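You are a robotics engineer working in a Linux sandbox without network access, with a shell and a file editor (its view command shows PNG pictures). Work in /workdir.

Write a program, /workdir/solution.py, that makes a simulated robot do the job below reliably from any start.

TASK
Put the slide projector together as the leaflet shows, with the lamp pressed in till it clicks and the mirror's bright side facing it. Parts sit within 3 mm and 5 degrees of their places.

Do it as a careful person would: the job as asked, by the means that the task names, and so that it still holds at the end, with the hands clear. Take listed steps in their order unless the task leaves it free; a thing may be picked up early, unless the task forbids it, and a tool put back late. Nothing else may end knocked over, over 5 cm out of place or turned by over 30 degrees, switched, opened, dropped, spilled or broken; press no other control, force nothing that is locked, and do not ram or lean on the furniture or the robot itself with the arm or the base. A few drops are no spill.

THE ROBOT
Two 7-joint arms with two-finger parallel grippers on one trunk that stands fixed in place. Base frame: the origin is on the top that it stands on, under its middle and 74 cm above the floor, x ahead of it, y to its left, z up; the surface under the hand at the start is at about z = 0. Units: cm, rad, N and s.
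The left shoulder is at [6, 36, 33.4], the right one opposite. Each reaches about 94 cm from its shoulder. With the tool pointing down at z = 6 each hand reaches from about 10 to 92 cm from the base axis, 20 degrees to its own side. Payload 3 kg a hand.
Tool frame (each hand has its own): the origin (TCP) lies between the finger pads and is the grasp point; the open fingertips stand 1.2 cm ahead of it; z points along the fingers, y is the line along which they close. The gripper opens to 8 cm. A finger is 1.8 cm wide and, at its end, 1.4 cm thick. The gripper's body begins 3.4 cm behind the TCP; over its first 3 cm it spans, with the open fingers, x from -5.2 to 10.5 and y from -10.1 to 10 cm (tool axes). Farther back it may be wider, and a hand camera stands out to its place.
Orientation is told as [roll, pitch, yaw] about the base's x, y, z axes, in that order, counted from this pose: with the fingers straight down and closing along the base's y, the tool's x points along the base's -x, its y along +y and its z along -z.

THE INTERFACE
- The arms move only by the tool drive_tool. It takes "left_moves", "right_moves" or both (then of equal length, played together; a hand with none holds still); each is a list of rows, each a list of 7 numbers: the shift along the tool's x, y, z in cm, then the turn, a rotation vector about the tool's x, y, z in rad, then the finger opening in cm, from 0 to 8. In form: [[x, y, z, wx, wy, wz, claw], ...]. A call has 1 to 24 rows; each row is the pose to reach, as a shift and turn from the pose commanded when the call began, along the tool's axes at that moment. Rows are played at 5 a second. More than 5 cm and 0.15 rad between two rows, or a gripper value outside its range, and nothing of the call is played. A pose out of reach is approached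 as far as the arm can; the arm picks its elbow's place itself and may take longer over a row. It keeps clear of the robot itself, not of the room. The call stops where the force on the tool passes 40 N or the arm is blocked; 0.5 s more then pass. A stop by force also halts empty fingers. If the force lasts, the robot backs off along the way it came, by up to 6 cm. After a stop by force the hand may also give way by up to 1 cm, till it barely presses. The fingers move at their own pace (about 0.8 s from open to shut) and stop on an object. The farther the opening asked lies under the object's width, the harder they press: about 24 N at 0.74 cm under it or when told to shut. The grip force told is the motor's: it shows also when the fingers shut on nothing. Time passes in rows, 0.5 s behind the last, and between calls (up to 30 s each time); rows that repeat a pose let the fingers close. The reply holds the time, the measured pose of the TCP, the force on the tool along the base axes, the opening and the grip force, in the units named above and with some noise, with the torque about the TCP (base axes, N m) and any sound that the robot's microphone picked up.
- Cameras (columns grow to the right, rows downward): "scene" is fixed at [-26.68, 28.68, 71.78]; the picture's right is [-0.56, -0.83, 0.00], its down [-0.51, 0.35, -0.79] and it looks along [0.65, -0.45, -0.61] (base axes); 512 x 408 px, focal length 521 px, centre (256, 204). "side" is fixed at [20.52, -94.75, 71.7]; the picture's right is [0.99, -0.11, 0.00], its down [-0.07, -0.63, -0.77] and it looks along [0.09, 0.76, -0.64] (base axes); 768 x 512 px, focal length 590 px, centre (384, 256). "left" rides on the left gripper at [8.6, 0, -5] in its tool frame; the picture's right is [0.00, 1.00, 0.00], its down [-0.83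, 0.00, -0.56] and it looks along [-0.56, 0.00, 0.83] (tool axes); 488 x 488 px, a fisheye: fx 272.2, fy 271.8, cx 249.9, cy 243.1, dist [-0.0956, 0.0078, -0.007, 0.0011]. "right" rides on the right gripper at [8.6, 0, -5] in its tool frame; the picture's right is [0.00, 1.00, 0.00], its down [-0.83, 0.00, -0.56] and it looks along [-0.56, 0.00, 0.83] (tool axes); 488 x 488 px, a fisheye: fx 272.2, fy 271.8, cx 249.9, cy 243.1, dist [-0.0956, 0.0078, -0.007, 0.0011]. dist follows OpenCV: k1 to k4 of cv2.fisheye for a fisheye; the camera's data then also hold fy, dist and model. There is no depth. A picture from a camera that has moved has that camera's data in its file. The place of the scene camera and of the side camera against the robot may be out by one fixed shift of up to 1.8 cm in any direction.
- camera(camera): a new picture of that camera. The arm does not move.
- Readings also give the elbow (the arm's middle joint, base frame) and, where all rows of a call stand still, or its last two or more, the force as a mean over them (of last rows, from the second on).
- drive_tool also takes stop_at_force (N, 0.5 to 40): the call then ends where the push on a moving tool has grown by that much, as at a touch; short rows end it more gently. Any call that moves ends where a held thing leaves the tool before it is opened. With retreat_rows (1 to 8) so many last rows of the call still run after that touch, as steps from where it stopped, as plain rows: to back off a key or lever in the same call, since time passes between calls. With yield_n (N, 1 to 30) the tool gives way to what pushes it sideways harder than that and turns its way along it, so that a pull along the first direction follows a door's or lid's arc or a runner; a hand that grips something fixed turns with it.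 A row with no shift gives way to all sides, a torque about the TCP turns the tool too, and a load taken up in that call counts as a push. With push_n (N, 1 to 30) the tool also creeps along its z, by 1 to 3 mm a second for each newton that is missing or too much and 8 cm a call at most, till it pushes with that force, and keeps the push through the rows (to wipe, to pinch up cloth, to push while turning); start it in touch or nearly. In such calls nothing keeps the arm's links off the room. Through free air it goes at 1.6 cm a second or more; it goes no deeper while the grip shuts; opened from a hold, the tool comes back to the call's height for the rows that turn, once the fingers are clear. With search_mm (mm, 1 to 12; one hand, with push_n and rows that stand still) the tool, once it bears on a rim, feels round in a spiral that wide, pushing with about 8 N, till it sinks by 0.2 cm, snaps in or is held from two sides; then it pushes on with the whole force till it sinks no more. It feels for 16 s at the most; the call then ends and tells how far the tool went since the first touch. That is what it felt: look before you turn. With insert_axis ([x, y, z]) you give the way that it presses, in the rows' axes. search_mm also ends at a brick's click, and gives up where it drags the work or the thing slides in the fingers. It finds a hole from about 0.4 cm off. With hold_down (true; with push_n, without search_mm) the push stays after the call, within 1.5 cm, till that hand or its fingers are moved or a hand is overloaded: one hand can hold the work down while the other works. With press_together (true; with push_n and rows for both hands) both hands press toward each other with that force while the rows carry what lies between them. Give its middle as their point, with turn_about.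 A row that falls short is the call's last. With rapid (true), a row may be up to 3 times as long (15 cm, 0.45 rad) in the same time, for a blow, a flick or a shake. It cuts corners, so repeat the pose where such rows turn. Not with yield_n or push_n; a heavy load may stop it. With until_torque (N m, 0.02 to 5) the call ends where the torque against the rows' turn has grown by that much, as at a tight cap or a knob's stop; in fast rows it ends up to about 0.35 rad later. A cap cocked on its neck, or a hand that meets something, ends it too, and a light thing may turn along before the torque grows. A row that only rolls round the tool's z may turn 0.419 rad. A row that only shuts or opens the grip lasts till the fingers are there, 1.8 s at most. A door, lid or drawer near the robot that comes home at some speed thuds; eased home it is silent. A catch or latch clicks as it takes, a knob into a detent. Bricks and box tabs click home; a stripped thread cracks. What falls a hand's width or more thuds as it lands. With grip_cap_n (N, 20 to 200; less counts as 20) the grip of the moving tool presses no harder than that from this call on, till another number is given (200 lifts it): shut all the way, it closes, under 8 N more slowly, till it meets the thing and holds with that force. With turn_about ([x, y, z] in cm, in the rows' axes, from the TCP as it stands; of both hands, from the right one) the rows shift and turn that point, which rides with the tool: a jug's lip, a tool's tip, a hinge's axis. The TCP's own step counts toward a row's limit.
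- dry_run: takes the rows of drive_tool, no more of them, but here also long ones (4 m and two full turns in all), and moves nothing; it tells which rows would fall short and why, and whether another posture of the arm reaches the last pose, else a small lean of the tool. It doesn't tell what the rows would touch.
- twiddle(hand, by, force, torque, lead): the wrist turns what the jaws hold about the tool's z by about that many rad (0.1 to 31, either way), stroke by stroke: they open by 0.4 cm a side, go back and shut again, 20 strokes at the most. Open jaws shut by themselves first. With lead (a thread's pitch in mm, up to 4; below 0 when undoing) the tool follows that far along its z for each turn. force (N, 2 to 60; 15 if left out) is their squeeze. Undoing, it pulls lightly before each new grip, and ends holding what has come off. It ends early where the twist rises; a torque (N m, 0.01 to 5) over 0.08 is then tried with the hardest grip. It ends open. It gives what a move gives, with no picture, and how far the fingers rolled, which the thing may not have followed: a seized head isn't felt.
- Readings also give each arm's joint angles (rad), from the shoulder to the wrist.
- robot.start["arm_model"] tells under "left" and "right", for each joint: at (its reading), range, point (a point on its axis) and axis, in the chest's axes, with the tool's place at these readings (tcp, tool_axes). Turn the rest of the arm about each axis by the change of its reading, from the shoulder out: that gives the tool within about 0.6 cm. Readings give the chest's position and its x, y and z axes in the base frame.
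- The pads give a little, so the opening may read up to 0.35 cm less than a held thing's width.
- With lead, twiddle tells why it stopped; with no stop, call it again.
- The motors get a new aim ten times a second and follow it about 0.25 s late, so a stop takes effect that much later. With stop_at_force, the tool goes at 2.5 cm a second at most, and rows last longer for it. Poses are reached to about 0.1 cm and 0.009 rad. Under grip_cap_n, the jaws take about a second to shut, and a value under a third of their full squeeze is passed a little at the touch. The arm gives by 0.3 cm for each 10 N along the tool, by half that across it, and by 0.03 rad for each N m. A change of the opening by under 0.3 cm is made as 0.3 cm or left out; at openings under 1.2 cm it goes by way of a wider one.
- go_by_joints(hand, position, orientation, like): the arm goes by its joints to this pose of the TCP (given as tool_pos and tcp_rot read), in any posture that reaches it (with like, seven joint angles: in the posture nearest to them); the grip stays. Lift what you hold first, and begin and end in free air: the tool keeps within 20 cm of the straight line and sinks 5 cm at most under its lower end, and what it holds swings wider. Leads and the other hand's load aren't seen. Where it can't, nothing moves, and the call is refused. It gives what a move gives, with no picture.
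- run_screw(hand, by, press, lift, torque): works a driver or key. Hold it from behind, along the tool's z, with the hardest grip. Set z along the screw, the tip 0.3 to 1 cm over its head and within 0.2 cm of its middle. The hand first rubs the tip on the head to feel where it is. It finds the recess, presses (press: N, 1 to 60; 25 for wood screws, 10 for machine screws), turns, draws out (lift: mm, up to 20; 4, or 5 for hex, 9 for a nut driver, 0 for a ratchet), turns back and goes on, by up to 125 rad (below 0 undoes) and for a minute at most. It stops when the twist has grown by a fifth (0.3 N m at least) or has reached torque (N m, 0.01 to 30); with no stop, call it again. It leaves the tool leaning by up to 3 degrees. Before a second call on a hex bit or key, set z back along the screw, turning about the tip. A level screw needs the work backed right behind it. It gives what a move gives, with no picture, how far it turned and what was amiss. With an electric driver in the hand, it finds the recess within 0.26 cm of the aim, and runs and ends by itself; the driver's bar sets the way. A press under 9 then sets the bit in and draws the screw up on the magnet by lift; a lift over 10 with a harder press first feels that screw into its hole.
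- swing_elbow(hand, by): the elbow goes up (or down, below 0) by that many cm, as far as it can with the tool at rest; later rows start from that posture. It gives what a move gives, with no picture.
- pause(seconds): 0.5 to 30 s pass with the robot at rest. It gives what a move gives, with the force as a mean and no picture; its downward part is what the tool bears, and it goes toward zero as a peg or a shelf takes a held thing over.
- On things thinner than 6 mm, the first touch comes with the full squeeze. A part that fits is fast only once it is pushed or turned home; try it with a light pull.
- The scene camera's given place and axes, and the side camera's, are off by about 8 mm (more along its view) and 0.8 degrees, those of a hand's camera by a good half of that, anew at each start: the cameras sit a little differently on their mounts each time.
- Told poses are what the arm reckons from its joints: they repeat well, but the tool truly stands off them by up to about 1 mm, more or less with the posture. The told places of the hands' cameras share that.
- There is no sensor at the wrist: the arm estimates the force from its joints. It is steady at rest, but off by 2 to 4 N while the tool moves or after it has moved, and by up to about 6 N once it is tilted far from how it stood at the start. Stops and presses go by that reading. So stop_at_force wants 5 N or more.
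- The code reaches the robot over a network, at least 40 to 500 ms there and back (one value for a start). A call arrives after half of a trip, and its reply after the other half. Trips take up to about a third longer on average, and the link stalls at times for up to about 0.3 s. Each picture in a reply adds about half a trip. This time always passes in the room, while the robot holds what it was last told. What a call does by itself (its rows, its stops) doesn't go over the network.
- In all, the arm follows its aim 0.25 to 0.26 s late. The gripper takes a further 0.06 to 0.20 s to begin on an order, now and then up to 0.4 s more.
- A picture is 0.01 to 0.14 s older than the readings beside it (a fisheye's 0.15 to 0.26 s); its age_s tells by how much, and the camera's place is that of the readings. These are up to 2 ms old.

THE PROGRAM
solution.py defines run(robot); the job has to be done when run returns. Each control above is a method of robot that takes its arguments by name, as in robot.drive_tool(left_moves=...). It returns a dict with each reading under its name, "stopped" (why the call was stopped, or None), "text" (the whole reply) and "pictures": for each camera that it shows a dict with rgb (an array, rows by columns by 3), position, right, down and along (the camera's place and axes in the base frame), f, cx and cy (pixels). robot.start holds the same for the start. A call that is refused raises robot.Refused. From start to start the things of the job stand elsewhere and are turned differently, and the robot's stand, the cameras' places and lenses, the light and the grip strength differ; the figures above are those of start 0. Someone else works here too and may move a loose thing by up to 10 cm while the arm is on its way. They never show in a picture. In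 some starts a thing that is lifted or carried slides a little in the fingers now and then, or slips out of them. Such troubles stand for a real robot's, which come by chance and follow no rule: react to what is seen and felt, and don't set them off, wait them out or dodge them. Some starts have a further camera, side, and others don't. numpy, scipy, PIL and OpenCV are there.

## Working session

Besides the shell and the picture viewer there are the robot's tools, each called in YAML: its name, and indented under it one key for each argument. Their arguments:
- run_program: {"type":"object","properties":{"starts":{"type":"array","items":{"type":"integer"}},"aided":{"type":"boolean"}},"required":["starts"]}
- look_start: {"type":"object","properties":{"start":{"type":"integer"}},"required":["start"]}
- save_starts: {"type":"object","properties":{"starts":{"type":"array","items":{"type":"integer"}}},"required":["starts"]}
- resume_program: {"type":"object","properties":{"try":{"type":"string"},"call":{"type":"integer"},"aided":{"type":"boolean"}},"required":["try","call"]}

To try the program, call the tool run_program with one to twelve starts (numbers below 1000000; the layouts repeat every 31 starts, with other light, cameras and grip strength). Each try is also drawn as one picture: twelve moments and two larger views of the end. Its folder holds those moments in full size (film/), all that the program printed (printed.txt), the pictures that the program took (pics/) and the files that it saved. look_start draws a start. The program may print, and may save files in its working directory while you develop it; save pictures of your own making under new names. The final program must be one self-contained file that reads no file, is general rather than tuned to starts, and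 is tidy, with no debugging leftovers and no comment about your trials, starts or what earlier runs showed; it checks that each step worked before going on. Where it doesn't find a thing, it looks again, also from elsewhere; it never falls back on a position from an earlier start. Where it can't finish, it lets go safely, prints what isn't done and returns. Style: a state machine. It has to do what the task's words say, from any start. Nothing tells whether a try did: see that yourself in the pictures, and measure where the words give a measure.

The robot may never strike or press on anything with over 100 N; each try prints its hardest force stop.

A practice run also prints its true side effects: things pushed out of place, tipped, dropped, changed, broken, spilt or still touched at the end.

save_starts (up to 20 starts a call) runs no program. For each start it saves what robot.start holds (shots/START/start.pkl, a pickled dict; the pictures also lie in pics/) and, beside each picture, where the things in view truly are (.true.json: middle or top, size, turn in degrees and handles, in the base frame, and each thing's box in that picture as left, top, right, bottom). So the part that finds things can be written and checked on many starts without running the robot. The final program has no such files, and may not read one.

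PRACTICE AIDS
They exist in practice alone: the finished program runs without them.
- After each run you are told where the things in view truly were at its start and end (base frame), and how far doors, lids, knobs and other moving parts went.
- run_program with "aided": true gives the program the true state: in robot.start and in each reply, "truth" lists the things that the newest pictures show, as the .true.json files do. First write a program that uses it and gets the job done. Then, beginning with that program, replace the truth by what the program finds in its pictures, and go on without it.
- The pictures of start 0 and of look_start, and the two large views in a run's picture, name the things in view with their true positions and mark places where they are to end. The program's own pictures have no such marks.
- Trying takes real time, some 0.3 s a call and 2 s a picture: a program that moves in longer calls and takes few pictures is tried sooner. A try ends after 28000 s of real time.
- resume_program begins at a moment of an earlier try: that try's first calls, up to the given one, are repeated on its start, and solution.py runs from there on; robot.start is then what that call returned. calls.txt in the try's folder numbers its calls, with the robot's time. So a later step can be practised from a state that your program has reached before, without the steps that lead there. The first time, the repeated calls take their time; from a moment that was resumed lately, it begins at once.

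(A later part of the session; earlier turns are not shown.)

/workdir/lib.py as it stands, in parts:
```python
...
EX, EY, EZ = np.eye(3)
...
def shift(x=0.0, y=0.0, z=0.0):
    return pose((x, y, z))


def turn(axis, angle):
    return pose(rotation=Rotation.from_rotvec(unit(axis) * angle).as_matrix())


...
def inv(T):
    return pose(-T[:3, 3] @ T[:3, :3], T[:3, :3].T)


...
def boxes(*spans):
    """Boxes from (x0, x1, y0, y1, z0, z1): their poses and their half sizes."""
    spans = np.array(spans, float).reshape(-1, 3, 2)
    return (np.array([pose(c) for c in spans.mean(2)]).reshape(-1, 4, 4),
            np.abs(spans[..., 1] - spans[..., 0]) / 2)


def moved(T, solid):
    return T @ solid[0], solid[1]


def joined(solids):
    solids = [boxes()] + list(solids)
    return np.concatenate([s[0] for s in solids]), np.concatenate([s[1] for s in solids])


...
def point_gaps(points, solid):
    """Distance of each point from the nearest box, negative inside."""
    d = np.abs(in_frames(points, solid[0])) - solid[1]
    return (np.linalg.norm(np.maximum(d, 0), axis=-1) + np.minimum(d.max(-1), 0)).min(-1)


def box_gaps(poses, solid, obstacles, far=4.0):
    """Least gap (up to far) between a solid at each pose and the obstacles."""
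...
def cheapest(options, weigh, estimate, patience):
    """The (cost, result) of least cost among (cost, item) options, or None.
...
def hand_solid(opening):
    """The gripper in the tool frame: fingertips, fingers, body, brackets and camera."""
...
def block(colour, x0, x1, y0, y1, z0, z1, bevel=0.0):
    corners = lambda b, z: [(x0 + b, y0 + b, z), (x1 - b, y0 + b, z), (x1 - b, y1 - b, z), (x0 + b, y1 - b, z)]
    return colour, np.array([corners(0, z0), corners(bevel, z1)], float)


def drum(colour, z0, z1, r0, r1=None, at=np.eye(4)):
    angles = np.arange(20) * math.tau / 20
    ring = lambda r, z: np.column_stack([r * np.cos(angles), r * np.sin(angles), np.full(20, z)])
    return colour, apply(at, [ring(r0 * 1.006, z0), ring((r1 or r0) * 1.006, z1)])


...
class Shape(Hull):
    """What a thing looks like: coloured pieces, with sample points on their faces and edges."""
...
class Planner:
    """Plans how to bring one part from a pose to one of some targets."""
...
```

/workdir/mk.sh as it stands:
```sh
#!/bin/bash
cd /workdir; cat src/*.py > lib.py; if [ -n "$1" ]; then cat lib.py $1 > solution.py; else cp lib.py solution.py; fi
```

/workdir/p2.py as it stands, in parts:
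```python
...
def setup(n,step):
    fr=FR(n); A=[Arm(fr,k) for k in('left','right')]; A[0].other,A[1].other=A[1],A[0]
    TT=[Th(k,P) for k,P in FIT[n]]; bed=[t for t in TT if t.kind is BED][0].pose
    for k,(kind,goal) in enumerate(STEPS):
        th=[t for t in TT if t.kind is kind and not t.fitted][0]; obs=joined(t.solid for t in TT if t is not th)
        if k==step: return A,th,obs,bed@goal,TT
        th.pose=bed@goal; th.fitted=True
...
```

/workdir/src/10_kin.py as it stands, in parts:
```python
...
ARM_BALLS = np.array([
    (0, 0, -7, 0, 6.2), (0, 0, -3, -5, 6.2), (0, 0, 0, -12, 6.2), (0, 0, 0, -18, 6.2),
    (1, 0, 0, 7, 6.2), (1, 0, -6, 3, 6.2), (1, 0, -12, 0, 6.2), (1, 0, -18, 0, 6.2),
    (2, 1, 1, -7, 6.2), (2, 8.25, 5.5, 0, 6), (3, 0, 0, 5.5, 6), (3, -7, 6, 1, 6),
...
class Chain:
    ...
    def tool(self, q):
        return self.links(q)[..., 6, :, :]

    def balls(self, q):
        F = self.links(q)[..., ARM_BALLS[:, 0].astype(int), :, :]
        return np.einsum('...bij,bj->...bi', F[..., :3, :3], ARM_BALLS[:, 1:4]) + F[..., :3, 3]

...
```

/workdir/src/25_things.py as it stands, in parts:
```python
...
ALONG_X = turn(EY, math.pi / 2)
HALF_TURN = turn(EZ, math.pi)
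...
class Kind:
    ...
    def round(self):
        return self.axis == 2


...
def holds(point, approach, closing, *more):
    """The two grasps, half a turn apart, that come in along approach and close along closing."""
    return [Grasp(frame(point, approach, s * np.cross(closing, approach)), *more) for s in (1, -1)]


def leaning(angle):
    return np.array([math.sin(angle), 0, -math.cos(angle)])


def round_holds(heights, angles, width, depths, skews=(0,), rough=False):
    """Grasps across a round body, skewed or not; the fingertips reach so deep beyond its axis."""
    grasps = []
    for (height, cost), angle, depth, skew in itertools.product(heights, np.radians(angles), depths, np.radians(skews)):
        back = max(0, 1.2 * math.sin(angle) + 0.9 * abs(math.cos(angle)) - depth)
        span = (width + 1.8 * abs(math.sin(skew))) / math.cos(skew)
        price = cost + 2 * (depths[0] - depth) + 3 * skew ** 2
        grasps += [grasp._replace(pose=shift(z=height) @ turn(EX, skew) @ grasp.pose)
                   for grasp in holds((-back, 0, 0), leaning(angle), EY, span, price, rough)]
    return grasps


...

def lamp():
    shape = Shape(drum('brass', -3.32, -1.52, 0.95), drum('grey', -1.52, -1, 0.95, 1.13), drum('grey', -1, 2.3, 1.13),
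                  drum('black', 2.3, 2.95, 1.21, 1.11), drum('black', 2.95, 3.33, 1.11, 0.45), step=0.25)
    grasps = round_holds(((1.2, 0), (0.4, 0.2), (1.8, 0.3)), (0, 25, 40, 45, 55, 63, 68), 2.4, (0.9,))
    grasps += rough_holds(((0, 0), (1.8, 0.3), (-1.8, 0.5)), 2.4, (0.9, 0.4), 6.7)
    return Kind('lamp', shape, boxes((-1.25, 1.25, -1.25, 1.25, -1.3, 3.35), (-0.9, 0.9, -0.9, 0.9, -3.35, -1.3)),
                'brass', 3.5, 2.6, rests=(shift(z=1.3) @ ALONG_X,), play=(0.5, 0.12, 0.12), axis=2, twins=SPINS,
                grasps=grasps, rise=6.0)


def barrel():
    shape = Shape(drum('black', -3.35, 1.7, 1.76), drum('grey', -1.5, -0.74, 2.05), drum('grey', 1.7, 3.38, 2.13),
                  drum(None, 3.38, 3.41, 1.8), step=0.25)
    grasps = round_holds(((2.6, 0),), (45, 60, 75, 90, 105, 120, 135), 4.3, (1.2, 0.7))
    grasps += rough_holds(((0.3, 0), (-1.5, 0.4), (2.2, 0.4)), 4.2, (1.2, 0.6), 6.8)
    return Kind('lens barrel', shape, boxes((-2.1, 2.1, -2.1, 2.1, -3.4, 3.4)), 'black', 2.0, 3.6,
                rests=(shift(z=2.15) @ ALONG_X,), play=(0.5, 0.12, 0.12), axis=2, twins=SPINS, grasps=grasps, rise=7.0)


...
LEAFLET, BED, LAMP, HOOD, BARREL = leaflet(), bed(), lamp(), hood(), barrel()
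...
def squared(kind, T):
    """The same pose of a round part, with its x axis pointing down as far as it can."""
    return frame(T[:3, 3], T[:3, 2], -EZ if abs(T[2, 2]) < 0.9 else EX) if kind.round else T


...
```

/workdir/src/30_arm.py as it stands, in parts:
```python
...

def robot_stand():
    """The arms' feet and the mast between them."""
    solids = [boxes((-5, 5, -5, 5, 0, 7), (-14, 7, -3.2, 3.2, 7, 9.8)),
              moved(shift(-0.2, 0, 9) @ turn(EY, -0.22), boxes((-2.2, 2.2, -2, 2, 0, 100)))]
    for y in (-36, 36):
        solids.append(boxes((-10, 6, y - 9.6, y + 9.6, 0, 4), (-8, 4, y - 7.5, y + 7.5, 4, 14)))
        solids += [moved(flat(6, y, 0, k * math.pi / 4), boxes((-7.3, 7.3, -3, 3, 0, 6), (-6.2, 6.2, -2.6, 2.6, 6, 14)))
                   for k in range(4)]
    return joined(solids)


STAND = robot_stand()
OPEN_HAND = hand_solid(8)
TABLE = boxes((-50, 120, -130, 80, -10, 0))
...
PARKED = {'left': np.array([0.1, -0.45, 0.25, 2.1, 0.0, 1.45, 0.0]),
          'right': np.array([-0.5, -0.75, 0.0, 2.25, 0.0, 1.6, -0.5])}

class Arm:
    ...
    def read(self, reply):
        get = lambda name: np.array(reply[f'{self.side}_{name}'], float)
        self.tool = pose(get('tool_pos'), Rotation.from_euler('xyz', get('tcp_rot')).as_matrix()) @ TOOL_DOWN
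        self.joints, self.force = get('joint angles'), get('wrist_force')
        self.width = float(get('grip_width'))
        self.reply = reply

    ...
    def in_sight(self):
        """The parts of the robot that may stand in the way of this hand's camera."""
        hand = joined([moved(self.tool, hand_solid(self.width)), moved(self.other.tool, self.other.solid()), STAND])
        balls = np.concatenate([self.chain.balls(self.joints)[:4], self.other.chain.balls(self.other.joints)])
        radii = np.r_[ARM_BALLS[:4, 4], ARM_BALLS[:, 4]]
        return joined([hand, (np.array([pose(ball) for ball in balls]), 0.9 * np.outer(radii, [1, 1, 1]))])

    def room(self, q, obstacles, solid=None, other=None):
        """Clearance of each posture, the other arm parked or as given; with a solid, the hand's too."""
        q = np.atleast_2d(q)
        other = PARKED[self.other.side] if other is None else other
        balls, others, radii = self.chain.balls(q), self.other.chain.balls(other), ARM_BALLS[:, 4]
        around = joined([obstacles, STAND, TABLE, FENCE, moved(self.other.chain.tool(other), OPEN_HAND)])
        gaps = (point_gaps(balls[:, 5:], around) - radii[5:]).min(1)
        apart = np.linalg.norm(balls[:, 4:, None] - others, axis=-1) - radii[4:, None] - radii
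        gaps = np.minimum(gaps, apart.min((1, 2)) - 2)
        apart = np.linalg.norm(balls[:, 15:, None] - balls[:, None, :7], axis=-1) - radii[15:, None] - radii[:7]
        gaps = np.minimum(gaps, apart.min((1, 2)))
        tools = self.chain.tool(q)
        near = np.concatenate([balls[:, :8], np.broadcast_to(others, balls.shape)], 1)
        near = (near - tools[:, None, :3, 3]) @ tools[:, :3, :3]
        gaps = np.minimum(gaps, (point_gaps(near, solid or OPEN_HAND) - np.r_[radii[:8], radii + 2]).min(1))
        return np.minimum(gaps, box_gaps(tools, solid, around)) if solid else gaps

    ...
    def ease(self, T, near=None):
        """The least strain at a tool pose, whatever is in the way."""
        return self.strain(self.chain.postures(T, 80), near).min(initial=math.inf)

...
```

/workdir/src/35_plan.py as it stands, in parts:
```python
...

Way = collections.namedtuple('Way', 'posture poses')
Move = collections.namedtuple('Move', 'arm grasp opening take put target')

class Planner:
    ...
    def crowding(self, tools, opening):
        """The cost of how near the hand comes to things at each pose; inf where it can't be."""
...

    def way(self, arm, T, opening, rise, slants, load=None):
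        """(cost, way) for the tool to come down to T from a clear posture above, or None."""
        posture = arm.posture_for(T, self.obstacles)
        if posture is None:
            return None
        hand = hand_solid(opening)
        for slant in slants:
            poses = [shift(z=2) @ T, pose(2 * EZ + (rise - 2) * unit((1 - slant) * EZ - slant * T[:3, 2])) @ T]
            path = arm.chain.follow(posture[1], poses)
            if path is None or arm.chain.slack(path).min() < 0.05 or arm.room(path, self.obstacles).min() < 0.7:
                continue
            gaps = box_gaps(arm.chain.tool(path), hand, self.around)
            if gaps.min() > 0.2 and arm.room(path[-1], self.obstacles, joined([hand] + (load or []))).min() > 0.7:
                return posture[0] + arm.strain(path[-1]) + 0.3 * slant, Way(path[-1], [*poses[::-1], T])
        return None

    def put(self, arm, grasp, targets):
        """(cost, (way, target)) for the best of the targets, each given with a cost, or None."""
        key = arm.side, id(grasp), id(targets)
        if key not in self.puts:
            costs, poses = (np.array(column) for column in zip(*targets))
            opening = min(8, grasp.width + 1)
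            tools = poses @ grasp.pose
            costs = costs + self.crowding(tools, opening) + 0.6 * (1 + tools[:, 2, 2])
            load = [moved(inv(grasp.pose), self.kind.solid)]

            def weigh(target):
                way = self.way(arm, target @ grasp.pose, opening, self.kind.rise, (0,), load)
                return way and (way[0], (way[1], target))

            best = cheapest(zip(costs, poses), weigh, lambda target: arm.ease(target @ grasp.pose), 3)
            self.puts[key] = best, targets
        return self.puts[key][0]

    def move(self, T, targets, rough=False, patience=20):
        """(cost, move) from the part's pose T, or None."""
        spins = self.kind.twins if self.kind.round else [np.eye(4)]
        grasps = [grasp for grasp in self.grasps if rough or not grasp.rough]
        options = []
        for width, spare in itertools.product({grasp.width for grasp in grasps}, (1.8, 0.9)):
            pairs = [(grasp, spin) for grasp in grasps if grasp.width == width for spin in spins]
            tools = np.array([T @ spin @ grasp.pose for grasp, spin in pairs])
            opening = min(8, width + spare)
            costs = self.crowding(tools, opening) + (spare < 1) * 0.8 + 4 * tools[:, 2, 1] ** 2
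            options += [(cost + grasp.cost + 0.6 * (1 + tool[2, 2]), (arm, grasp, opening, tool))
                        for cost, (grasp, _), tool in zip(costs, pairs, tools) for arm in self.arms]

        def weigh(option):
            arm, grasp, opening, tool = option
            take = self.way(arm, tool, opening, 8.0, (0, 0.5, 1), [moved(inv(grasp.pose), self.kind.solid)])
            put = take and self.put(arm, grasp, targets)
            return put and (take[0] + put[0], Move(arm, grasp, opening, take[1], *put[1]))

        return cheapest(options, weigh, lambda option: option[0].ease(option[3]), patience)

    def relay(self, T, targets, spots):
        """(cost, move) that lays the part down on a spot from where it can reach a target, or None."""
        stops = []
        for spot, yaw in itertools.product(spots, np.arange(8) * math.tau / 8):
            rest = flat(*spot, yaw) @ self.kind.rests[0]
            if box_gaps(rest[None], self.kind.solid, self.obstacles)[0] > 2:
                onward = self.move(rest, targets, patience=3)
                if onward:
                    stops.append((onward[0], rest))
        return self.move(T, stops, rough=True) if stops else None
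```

```bash
cd /workdir && python3 - <<'E'
s=open('src/10_kin.py').read()
s=s.replace("""    (0, 0, -7, 0, 6.2), (0, 0, -3, -5, 6.2), (0, 0, 0, -12, 6.2), (0, 0, 0, -18, 6.2),
""","""    (0, 0, 0, -30, 6.8), (0, 0, 0, -24, 6.2),
    (0, 0, 0, -18, 6.2), (0, 0, 0, -12, 6.2), (0, 0, -3, -5, 6.2), (0, 0, -7, 0, 6.2),
""")
open('src/10_kin.py','w').write(s)

s=open('src/30_arm.py').read()
a=s.index('def robot_stand'); b=s.index('OPEN_HAND = ')
s=s[:a]+'''def robot_stand():
    """The mast between the arms, and their feet."""
    solids = [boxes((-5, 5, -5, 5, 0, 7), (-14, 7, -3.2, 3.2, 7, 9.8)),
              moved(shift(-0.2, 0, 9) @ turn(EY, -0.22), boxes((-2.2, 2.2, -2, 2, 0, 100)))]
    for y in (-36, 36):
        solids.append(moved(shift(y=y), boxes((-10, 6, -9.6, 9.6, 0, 4), (-8, 12, -6, 6, 0, 12))))
    return joined(solids)


STAND = robot_stand()
'''+s[b:]
s=s.replace("'right': np.array([-0.5, -0.75, 0.0, 2.25, 0.0, 1.6, -0.5])","'right': np.array([0.35, -0.7, -0.8, 2.1, -0.45, 1.55, -0.4])")
s=s.replace("self.chain.balls(self.joints)[:4]","self.chain.balls(self.joints)[:6]").replace("ARM_BALLS[:4, 4]","ARM_BALLS[:6, 4]")
a=s.index("        gaps = (point_gaps(balls[:, 5:], around)"); b=s.index("        return np.minimum(gaps, box_gaps(tools, solid, around))")
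s=s[:a]+'''        gaps = (point_gaps(balls[:, 7:], around) - radii[7:]).min(1)
        apart = np.linalg.norm(balls[:, 7:, None] - others, axis=-1) - radii[7:, None] - radii
        gaps = np.minimum(gaps, apart.min((1, 2)) - 1)
        apart = np.linalg.norm(balls[:, 17:, None] - balls[:, None, :9], axis=-1) - radii[17:, None] - radii[:9]
        gaps = np.minimum(gaps, apart.min((1, 2)))
        tools = self.chain.tool(q)
        near = np.concatenate([balls[:, :10], np.broadcast_to(others, balls.shape)], 1)
        near = (near - tools[:, None, :3, 3]) @ tools[:, :3, :3]
        gaps = np.minimum(gaps, (point_gaps(near, solid or OPEN_HAND) - np.r_[radii[:10], radii]).min(1) - 2.3)
'''+s[b:]
open('src/30_arm.py','w').write(s)

s=open('src/25_things.py').read()
a=s.index('def round_holds('); b=s.index('def lamp(')
s=s[:a]+'''def across(height, angle, depth):
    """The point and approach of a grasp whose fingertips reach so deep beyond a round body's axis."""
    back = max(0, 1.2 * math.sin(angle) + 0.9 * abs(math.cos(angle)) - depth)
    return (-back, 0, height), leaning(angle)


def rough_holds(width, length, depth):
    """Random grasps of a round body that lies on its side: skewed across it, or from end to end."""
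    random, grasps = np.random.default_rng(0), []
    for _ in range(900):
        height, lean, skew, roll, short = random.triangular(-1, 0, 1, 5) * (0.45 * length, 1.1, 0.95, 0.45, 0.7)
        point, approach = across(0, math.pi / 2 + lean, depth - abs(short))
        at = shift(z=height) @ turn(EZ, roll) @ turn(EX, skew)
        span = (width + 1.8 * abs(math.sin(skew))) / math.cos(skew)
        cost = 0.1 * height ** 2 + 4 * skew ** 2 + 2 * abs(short)
        grasps += [grasp._replace(pose=at @ grasp.pose) for grasp in holds(point, approach, EY, span, cost, True)]
    for _ in range(200):
        aside, lean, skew, roll, short = random.triangular(-1, 0, 1, 5) * (0.6, 1.1, 0.15, 0.2, 0.7)
        at = turn(EZ, lean) @ turn(EX, skew) @ turn(EY, roll) @ shift(depth - 1.2 - abs(short), aside)
        cost = 0.8 + 2 * abs(aside) + 5 * abs(skew) + 2 * abs(short)
        grasps += [grasp._replace(pose=at @ grasp.pose) for grasp in holds((0, 0, 0), EX, EZ, length, cost, True)]
    return [grasp._replace(width=round(4 * grasp.width) / 4) for grasp in grasps if grasp.width < 7]


def plate(name, colour, thickness, twins=(np.eye(4), HALF_TURN)):
    t = thickness / 2
    shape = Shape(block(colour, -t, t, -2.8, 2.8, -3, 2.8), block(colour, -t, t, -1.2, 1.2, 2.7, 4),
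                  drum(None, -t - 0.03, t + 0.03, 2.25, at=ALONG_X))
    grasps = []
    for angle in (0, 0.3, -0.3, 0.6, -0.6):
        grasps += holds((0, 0, 2), leaning(angle), EY, 5.6, 2 * abs(angle))
        grasps += holds((0, 0, 2.8), leaning(angle), EY, 5.6, 1 + 2 * abs(angle))
        grasps += holds((0, 0, 3.6), leaning(angle)[[1, 0, 2]], EX, thickness, 2 + 2 * abs(angle))
    return Kind(name, shape, boxes((-t, t, -2.8, 2.8, -3, 2.8), (-t, t, -1.2, 1.2, 2.8, 4)), colour, 3.5, 3.2,
                rests=(shift(z=3.7),), play=(0.3, 0.04, 0.04), twins=twins, grasps=grasps, rise=8.5)


'''+s[b:]
a=s.index("    grasps = round_holds(((1.2, 0)"); b=s.index("    return Kind('lamp'")
s=s[:a]+'''    grasps = [grasp for height, angle in itertools.product((1.2, 0.4, 1.8), np.radians((0, 25, 40, 45, 55, 63, 68)))
              for grasp in holds(*across(height, angle, 0.9), EY, 2.4, 0.3 * abs(height - 1.2))]
    grasps += rough_holds(2.4, 6.7, 0.9)
'''+s[b:]
a=s.index("    grasps = round_holds(((2.6, 0)"); b=s.index("    return Kind('lens barrel'")
s=s[:a]+'''    grasps = [grasp for depth, angle in itertools.product((1.2, 0.7), np.radians(range(45, 136, 15)))
              for grasp in holds(*across(2.6, angle, depth), EY, 4.3, 2 * (1.2 - depth))]
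    grasps += rough_holds(4.2, 6.8, 1.2)
'''+s[b:]
open('src/25_things.py','w').write(s)

s=open('src/35_plan.py').read()
s=s.replace("Way = collections.namedtuple('Way', 'posture poses')\nMove = collections.namedtuple('Move', 'arm grasp opening take put target')","Way = collections.namedtuple('Way', 'posture poses opening')\nMove = collections.namedtuple('Move', 'arm grasp take put target')")
s=s.replace("Way(path[-1], [*poses[::-1], T])","Way(path[-1], [*poses[::-1], T], opening)")
a=s.index('    def put('); b=s.index('    def relay(')
s=s[:a]+'''    def put(self, arm, grasp, targets):
        """(cost, (way, target)) for the best of the targets, each given with a cost, or None."""
        key = arm.side, id(grasp), id(targets)
        if key not in self.puts:
            costs, poses = (np.array(column) for column in zip(*targets))
            tools, options = poses @ grasp.pose, []
            for spare in (1.0, 0.5):
                opening = min(8, grasp.width + spare)
                total = costs + self.crowding(tools, opening) + (1 - spare) + 0.6 * (1 + tools[:, 2, 2])
                options += [(cost, (target, opening)) for cost, target in zip(total, poses)]

            def weigh(option):
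                target, opening = option
                way = self.way(arm, target, grasp, opening, self.kind.rise, (0,))
                return way and (way[0], (way[1], target))

            self.puts[key] = cheapest(options, weigh, lambda option: arm.ease(option[0] @ grasp.pose), 3), targets
        return self.puts[key][0]

    def move(self, T, targets, rough=False, patience=20):
        """(cost, move) from the part's pose T, or None."""
        spins = self.kind.twins if self.kind.round else [np.eye(4)]
        pairs = [(grasp, T @ spin) for grasp in self.grasps if not grasp.rough for spin in spins]
        pairs += [(grasp, T) for grasp in self.grasps if grasp.rough and rough]
        options = []
        for width, spare in itertools.product({grasp.width for grasp, _ in pairs}, (1.8, 0.9)):
            group = [pair for pair in pairs if pair[0].width == width]
            tools = np.array([at @ grasp.pose for grasp, at in group])
            opening = min(8, width + spare)
            costs = self.crowding(tools, opening) + (1.8 - spare) + 4 * tools[:, 2, 1] ** 2 + 0.6 * (1 + tools[:, 2, 2])
            options += [(cost + grasp.cost, (arm, grasp, at, opening))
                        for cost, (grasp, at) in zip(costs, group) for arm in self.arms]

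        def weigh(option):
            arm, grasp, at, opening = option
            take = self.way(arm, at, grasp, opening, 8.0, (0, 0.5, 1))
            put = take and self.put(arm, grasp, targets)
            return put and (take[0] + put[0], Move(arm, grasp, take[1], *put[1]))

        return cheapest(options, weigh, lambda option: option[0].ease(option[2] @ option[1].pose), patience)

'''+s[b:]
s=s.replace('''    def way(self, arm, T, opening, rise, slants, load=None):
        """(cost, way) for the tool to come down to T from a clear posture above, or None."""
''','''    def way(self, arm, at, grasp, opening, rise, slants):
        """(cost, way) for the tool to come down to the part at a pose from a clear posture above, or None."""
        T, load = at @ grasp.pose, moved(inv(grasp.pose), self.kind.solid)
''').replace("joined([hand] + (load or []))","joined([hand, load])")
open('src/35_plan.py','w').write(s)
E
./mk.sh; export OMP_NUM_THREADS=1; (timeout 560 python3 p1.py "[0,4,14,18,2]" > o0.txt 2>&1 & timeout 560 python3 p1.py "[3,9,15,5,6]" > o1.txt 2>&1; wait); cat o0.txt o1.txt
```

```text
0 lamp: none | relay 2.4 r w3.0 a101c t14 p12 [48. 26.] (3s);  hood: 4.3 r w7.0 a 17b t17 p17 (0s);  slide : none | relay 2.9 r w0.9 a  0b t 0 p 0 [54. 12.] (14s);  lens b: 1.0 l w4.3 a 90c t16 p 0 (0s)
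4 lamp: none | relay NONE (2s);  hood: 1.8 l w7.0 a 17c t17 p17 (0s);  lens b: none | relay 3.5 r w4.5 a133c t37 p44 [56. 30.] (2s)
14 lamp: none | relay 3.0 r w6.8 a 90b t 3 p 3 [ 56. -70.] (4s);  hood: 1.9 l w7.0 a 32b t31 p32 (0s);  lens b: 8.3 r w4.3 a 45b t39 p47 | relay 1.9 l w5.5 a 72c t14 p19 [56. 24.] (2s)
18 lamp: none | relay 3.5 l w6.8 a 87b t12 p12 [ 16. -14.] (4s);  hood: 2.8 l w7.0 a 32b t32 p32 (0s);  lens b: none | relay 1.2 l w4.5 a 94b t 7 p 5 [ 16. -16.] (2s)
2 lamp: none | relay 2.6 r w3.5 a115c t33 p28 [56. 18.] (3s);  hood: 3.9 r w7.0 a  0b t 1 p 0 (0s);  lens b: none | relay 2.2 l w4.5 a 68c t18 p23 [ 16. -18.] (2s)
3 lamp: none | relay 2.4 r w2.5 a 97b t11 p10 [34. 24.] (3s);  hood: 3.9 r w7.0 a  0b t 5 p 0 (0s);  lens b: none | relay 3.9 l w6.8 a 83c t11 p13 [56. 20.] (2s)
9 lamp: none | relay 3.8 l w4.2 a 65b t29 p31 [52. 12.] (3s);  hood: 5.7 r w3.4 a 20c t20 p20 (1s);  slide : none | relay NONE (30s);  lens b: none | relay 2.9 l w4.3 a 75c t 9 p15 [52. 12.] (9s)
15 lamp: none | relay 2.2 l w3.2 a112c t26 p24 [42. 22.] (3s);  hood: 6.6 r w3.4 a 20c t20 p20 (1s);  slide : none | relay NONE (29s);  lens b: 3.5 l w4.3 a105c t27 p33 (0s)
5 lamp: none | relay 0.9 r w2.4 a 68b t31 p22 [26. 22.] (5s);  hood: 3.9 r w7.0 a  0b t 5 p 0 (0s);  lens b: none | relay 1.1 r w4.2 a120c t32 p31 [56. 20.] (3s)
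6 lamp: none | relay 1.0 r w2.5 a 95c t 8 p 5 [ 56. -66.] (3s);  hood: 1.3 l w7.0 a 17b t17 p17 (0s);  lens b: 1.7 r w4.3 a105c t23 p33 (0s)
```

```bash
cd /workdir && sed -i 's/holds((0, 0, 3.6), leaning/holds((0, 0, 4), leaning/' src/25_things.py && sed -i 's/(-14, 7, -3.2, 3.2, 7, 9.8)/(-14, 6.8, -3.2, 3.2, 7, 9.5)/' src/30_arm.py && ./mk.sh && cat > p3.py <<'E'
from p2 import *
A,th,obs,G,TT=setup(int(sys.argv[1]),0); pl=Planner(A,LAMP,obs); T=squared(LAMP,th.pose); print(T)
rnd=np.random.default_rng(0); X=rnd.uniform(-1,1,(40000,5))*(3,1.1,1.0,.45,.7); tools=[]; W=[]
for height, lean, skew, roll, short in X:
    point, approach = across(0, math.pi / 2 + lean, .9 - abs(short)); at = shift(z=height) @ turn(EZ, roll) @ turn(EX, skew)
    tools.append(T@at@holds(point, approach, EY, 0,0)[rnd.integers(2)].pose); W.append((2.4 + 1.8 * abs(math.sin(skew))) / math.cos(skew))
tools=np.array(tools); W=np.round(np.array(W)*2)/2+.9; F=np.zeros(len(W)); B=F.copy()
for w in set(W):
    k=W==w; h=hand_solid(w); F[k]=box_gaps(tools[k],tuple(p[:6] for p in h),pl.around,.6); B[k]=box_gaps(tools[k],tuple(p[6:] for p in h),pl.around,1.5)
s=np.minimum(F-.15,B-.3); print((s>0).sum())
for k in np.argsort(-s)[:12]: print(X[k],F[k].round(2),B[k].round(2),tools[k][:3,0].round(2),tools[k][:3,2].round(2))
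E
export OMP_NUM_THREADS=1; python3 p3.py 4 & timeout 560 python3 p1.py "[0,9,15]"; wait
```

```text
0 lamp: none | relay 2.4 r w3.0 a101c t14 p12 [48. 26.] (3s);  hood: 4.3 r w7.0 a 17b t17 p17 (0s);  lens b: 1.0 l w4.3 a 90c t16 p 0 (0s)
[[-0.054  0.362 -0.931 52.126]
 [-0.021 -0.932 -0.361  7.833]
 [-0.998  0.     0.057  1.275]
 [ 0.     0.     0.     1.   ]]
0
[-2.859  0.436 -0.959  0.154  0.605] 0.18 0.21 [-0.21 -0.8   0.56] [-0.1  -0.55 -0.83]
[ 2.352 -0.327  0.85   0.051 -0.357] 0.31 0.11 [-0.85  0.41 -0.32] [ 0.25 -0.21 -0.94]
[ 2.385 -0.257  0.876  0.025  0.317] 0.33 0.1 [-0.86  0.46 -0.24] [ 0.18 -0.17 -0.97]
[ 2.742 -0.229  0.891  0.036  0.163] 0.37 0.1 [-0.85  0.47 -0.22] [ 0.16 -0.17 -0.97]
[ 2.58  -0.248  0.881  0.252 -0.674] 0.12 0.1 [-0.84  0.39 -0.39] [ 0.25 -0.36 -0.9 ]
[-2.954  0.665 -0.981  0.199 -0.506] 0.25 0.09 [-0.18 -0.63  0.76] [-0.12 -0.75 -0.65]
[1.864 0.183 0.247 0.311 0.478] -0.06 0.27 [ 0.99  0.08 -0.15] [-0.12 -0.32 -0.94]
[ 2.741 -0.246  0.261 -0.048 -0.525] 0.1 0.05 [-0.98 -0.1  -0.18] [ 0.17  0.05 -0.98]
[ 1.62  -0.442  0.939 -0.064 -0.656] 0.38 0.04 [-0.79  0.5  -0.35] [ 0.29 -0.19 -0.94]
[-2.344  0.463 -0.953  0.087  0.512] -0.12 0.07 [-0.21 -0.82  0.54] [-0.13 -0.52 -0.84]
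[-2.629  0.53  -0.947  0.18   0.466] 0.02 0.03 [-0.22 -0.73  0.65] [-0.11 -0.64 -0.76]
[ 1.699 -0.39   0.932  0.002 -0.086] 0.21 0.02 [-0.8   0.48 -0.35] [ 0.27 -0.22 -0.94]
9 lamp: none | relay 3.8 l w4.2 a 65b t29 p31 [52. 12.] (3s);  hood: 5.7 r w3.4 a 20c t20 p20 (1s);  slide : 3.2 l w0.9 a  0b t 0 p 0 (0s);  lens b: none | relay 2.9 l w4.3 a 75c t 9 p15 [52. 12.] (10s)
15 lamp: none | relay 2.2 l w3.2 a112c t26 p24 [42. 22.] (3s);  hood: 6.6 r w3.4 a 20c t20 p20 (1s);  slide : 3.2 l w0.9 a  0b t 0 p 0 (0s);  lens b: 3.5 l w4.3 a105c t27 p33 (0s)
```

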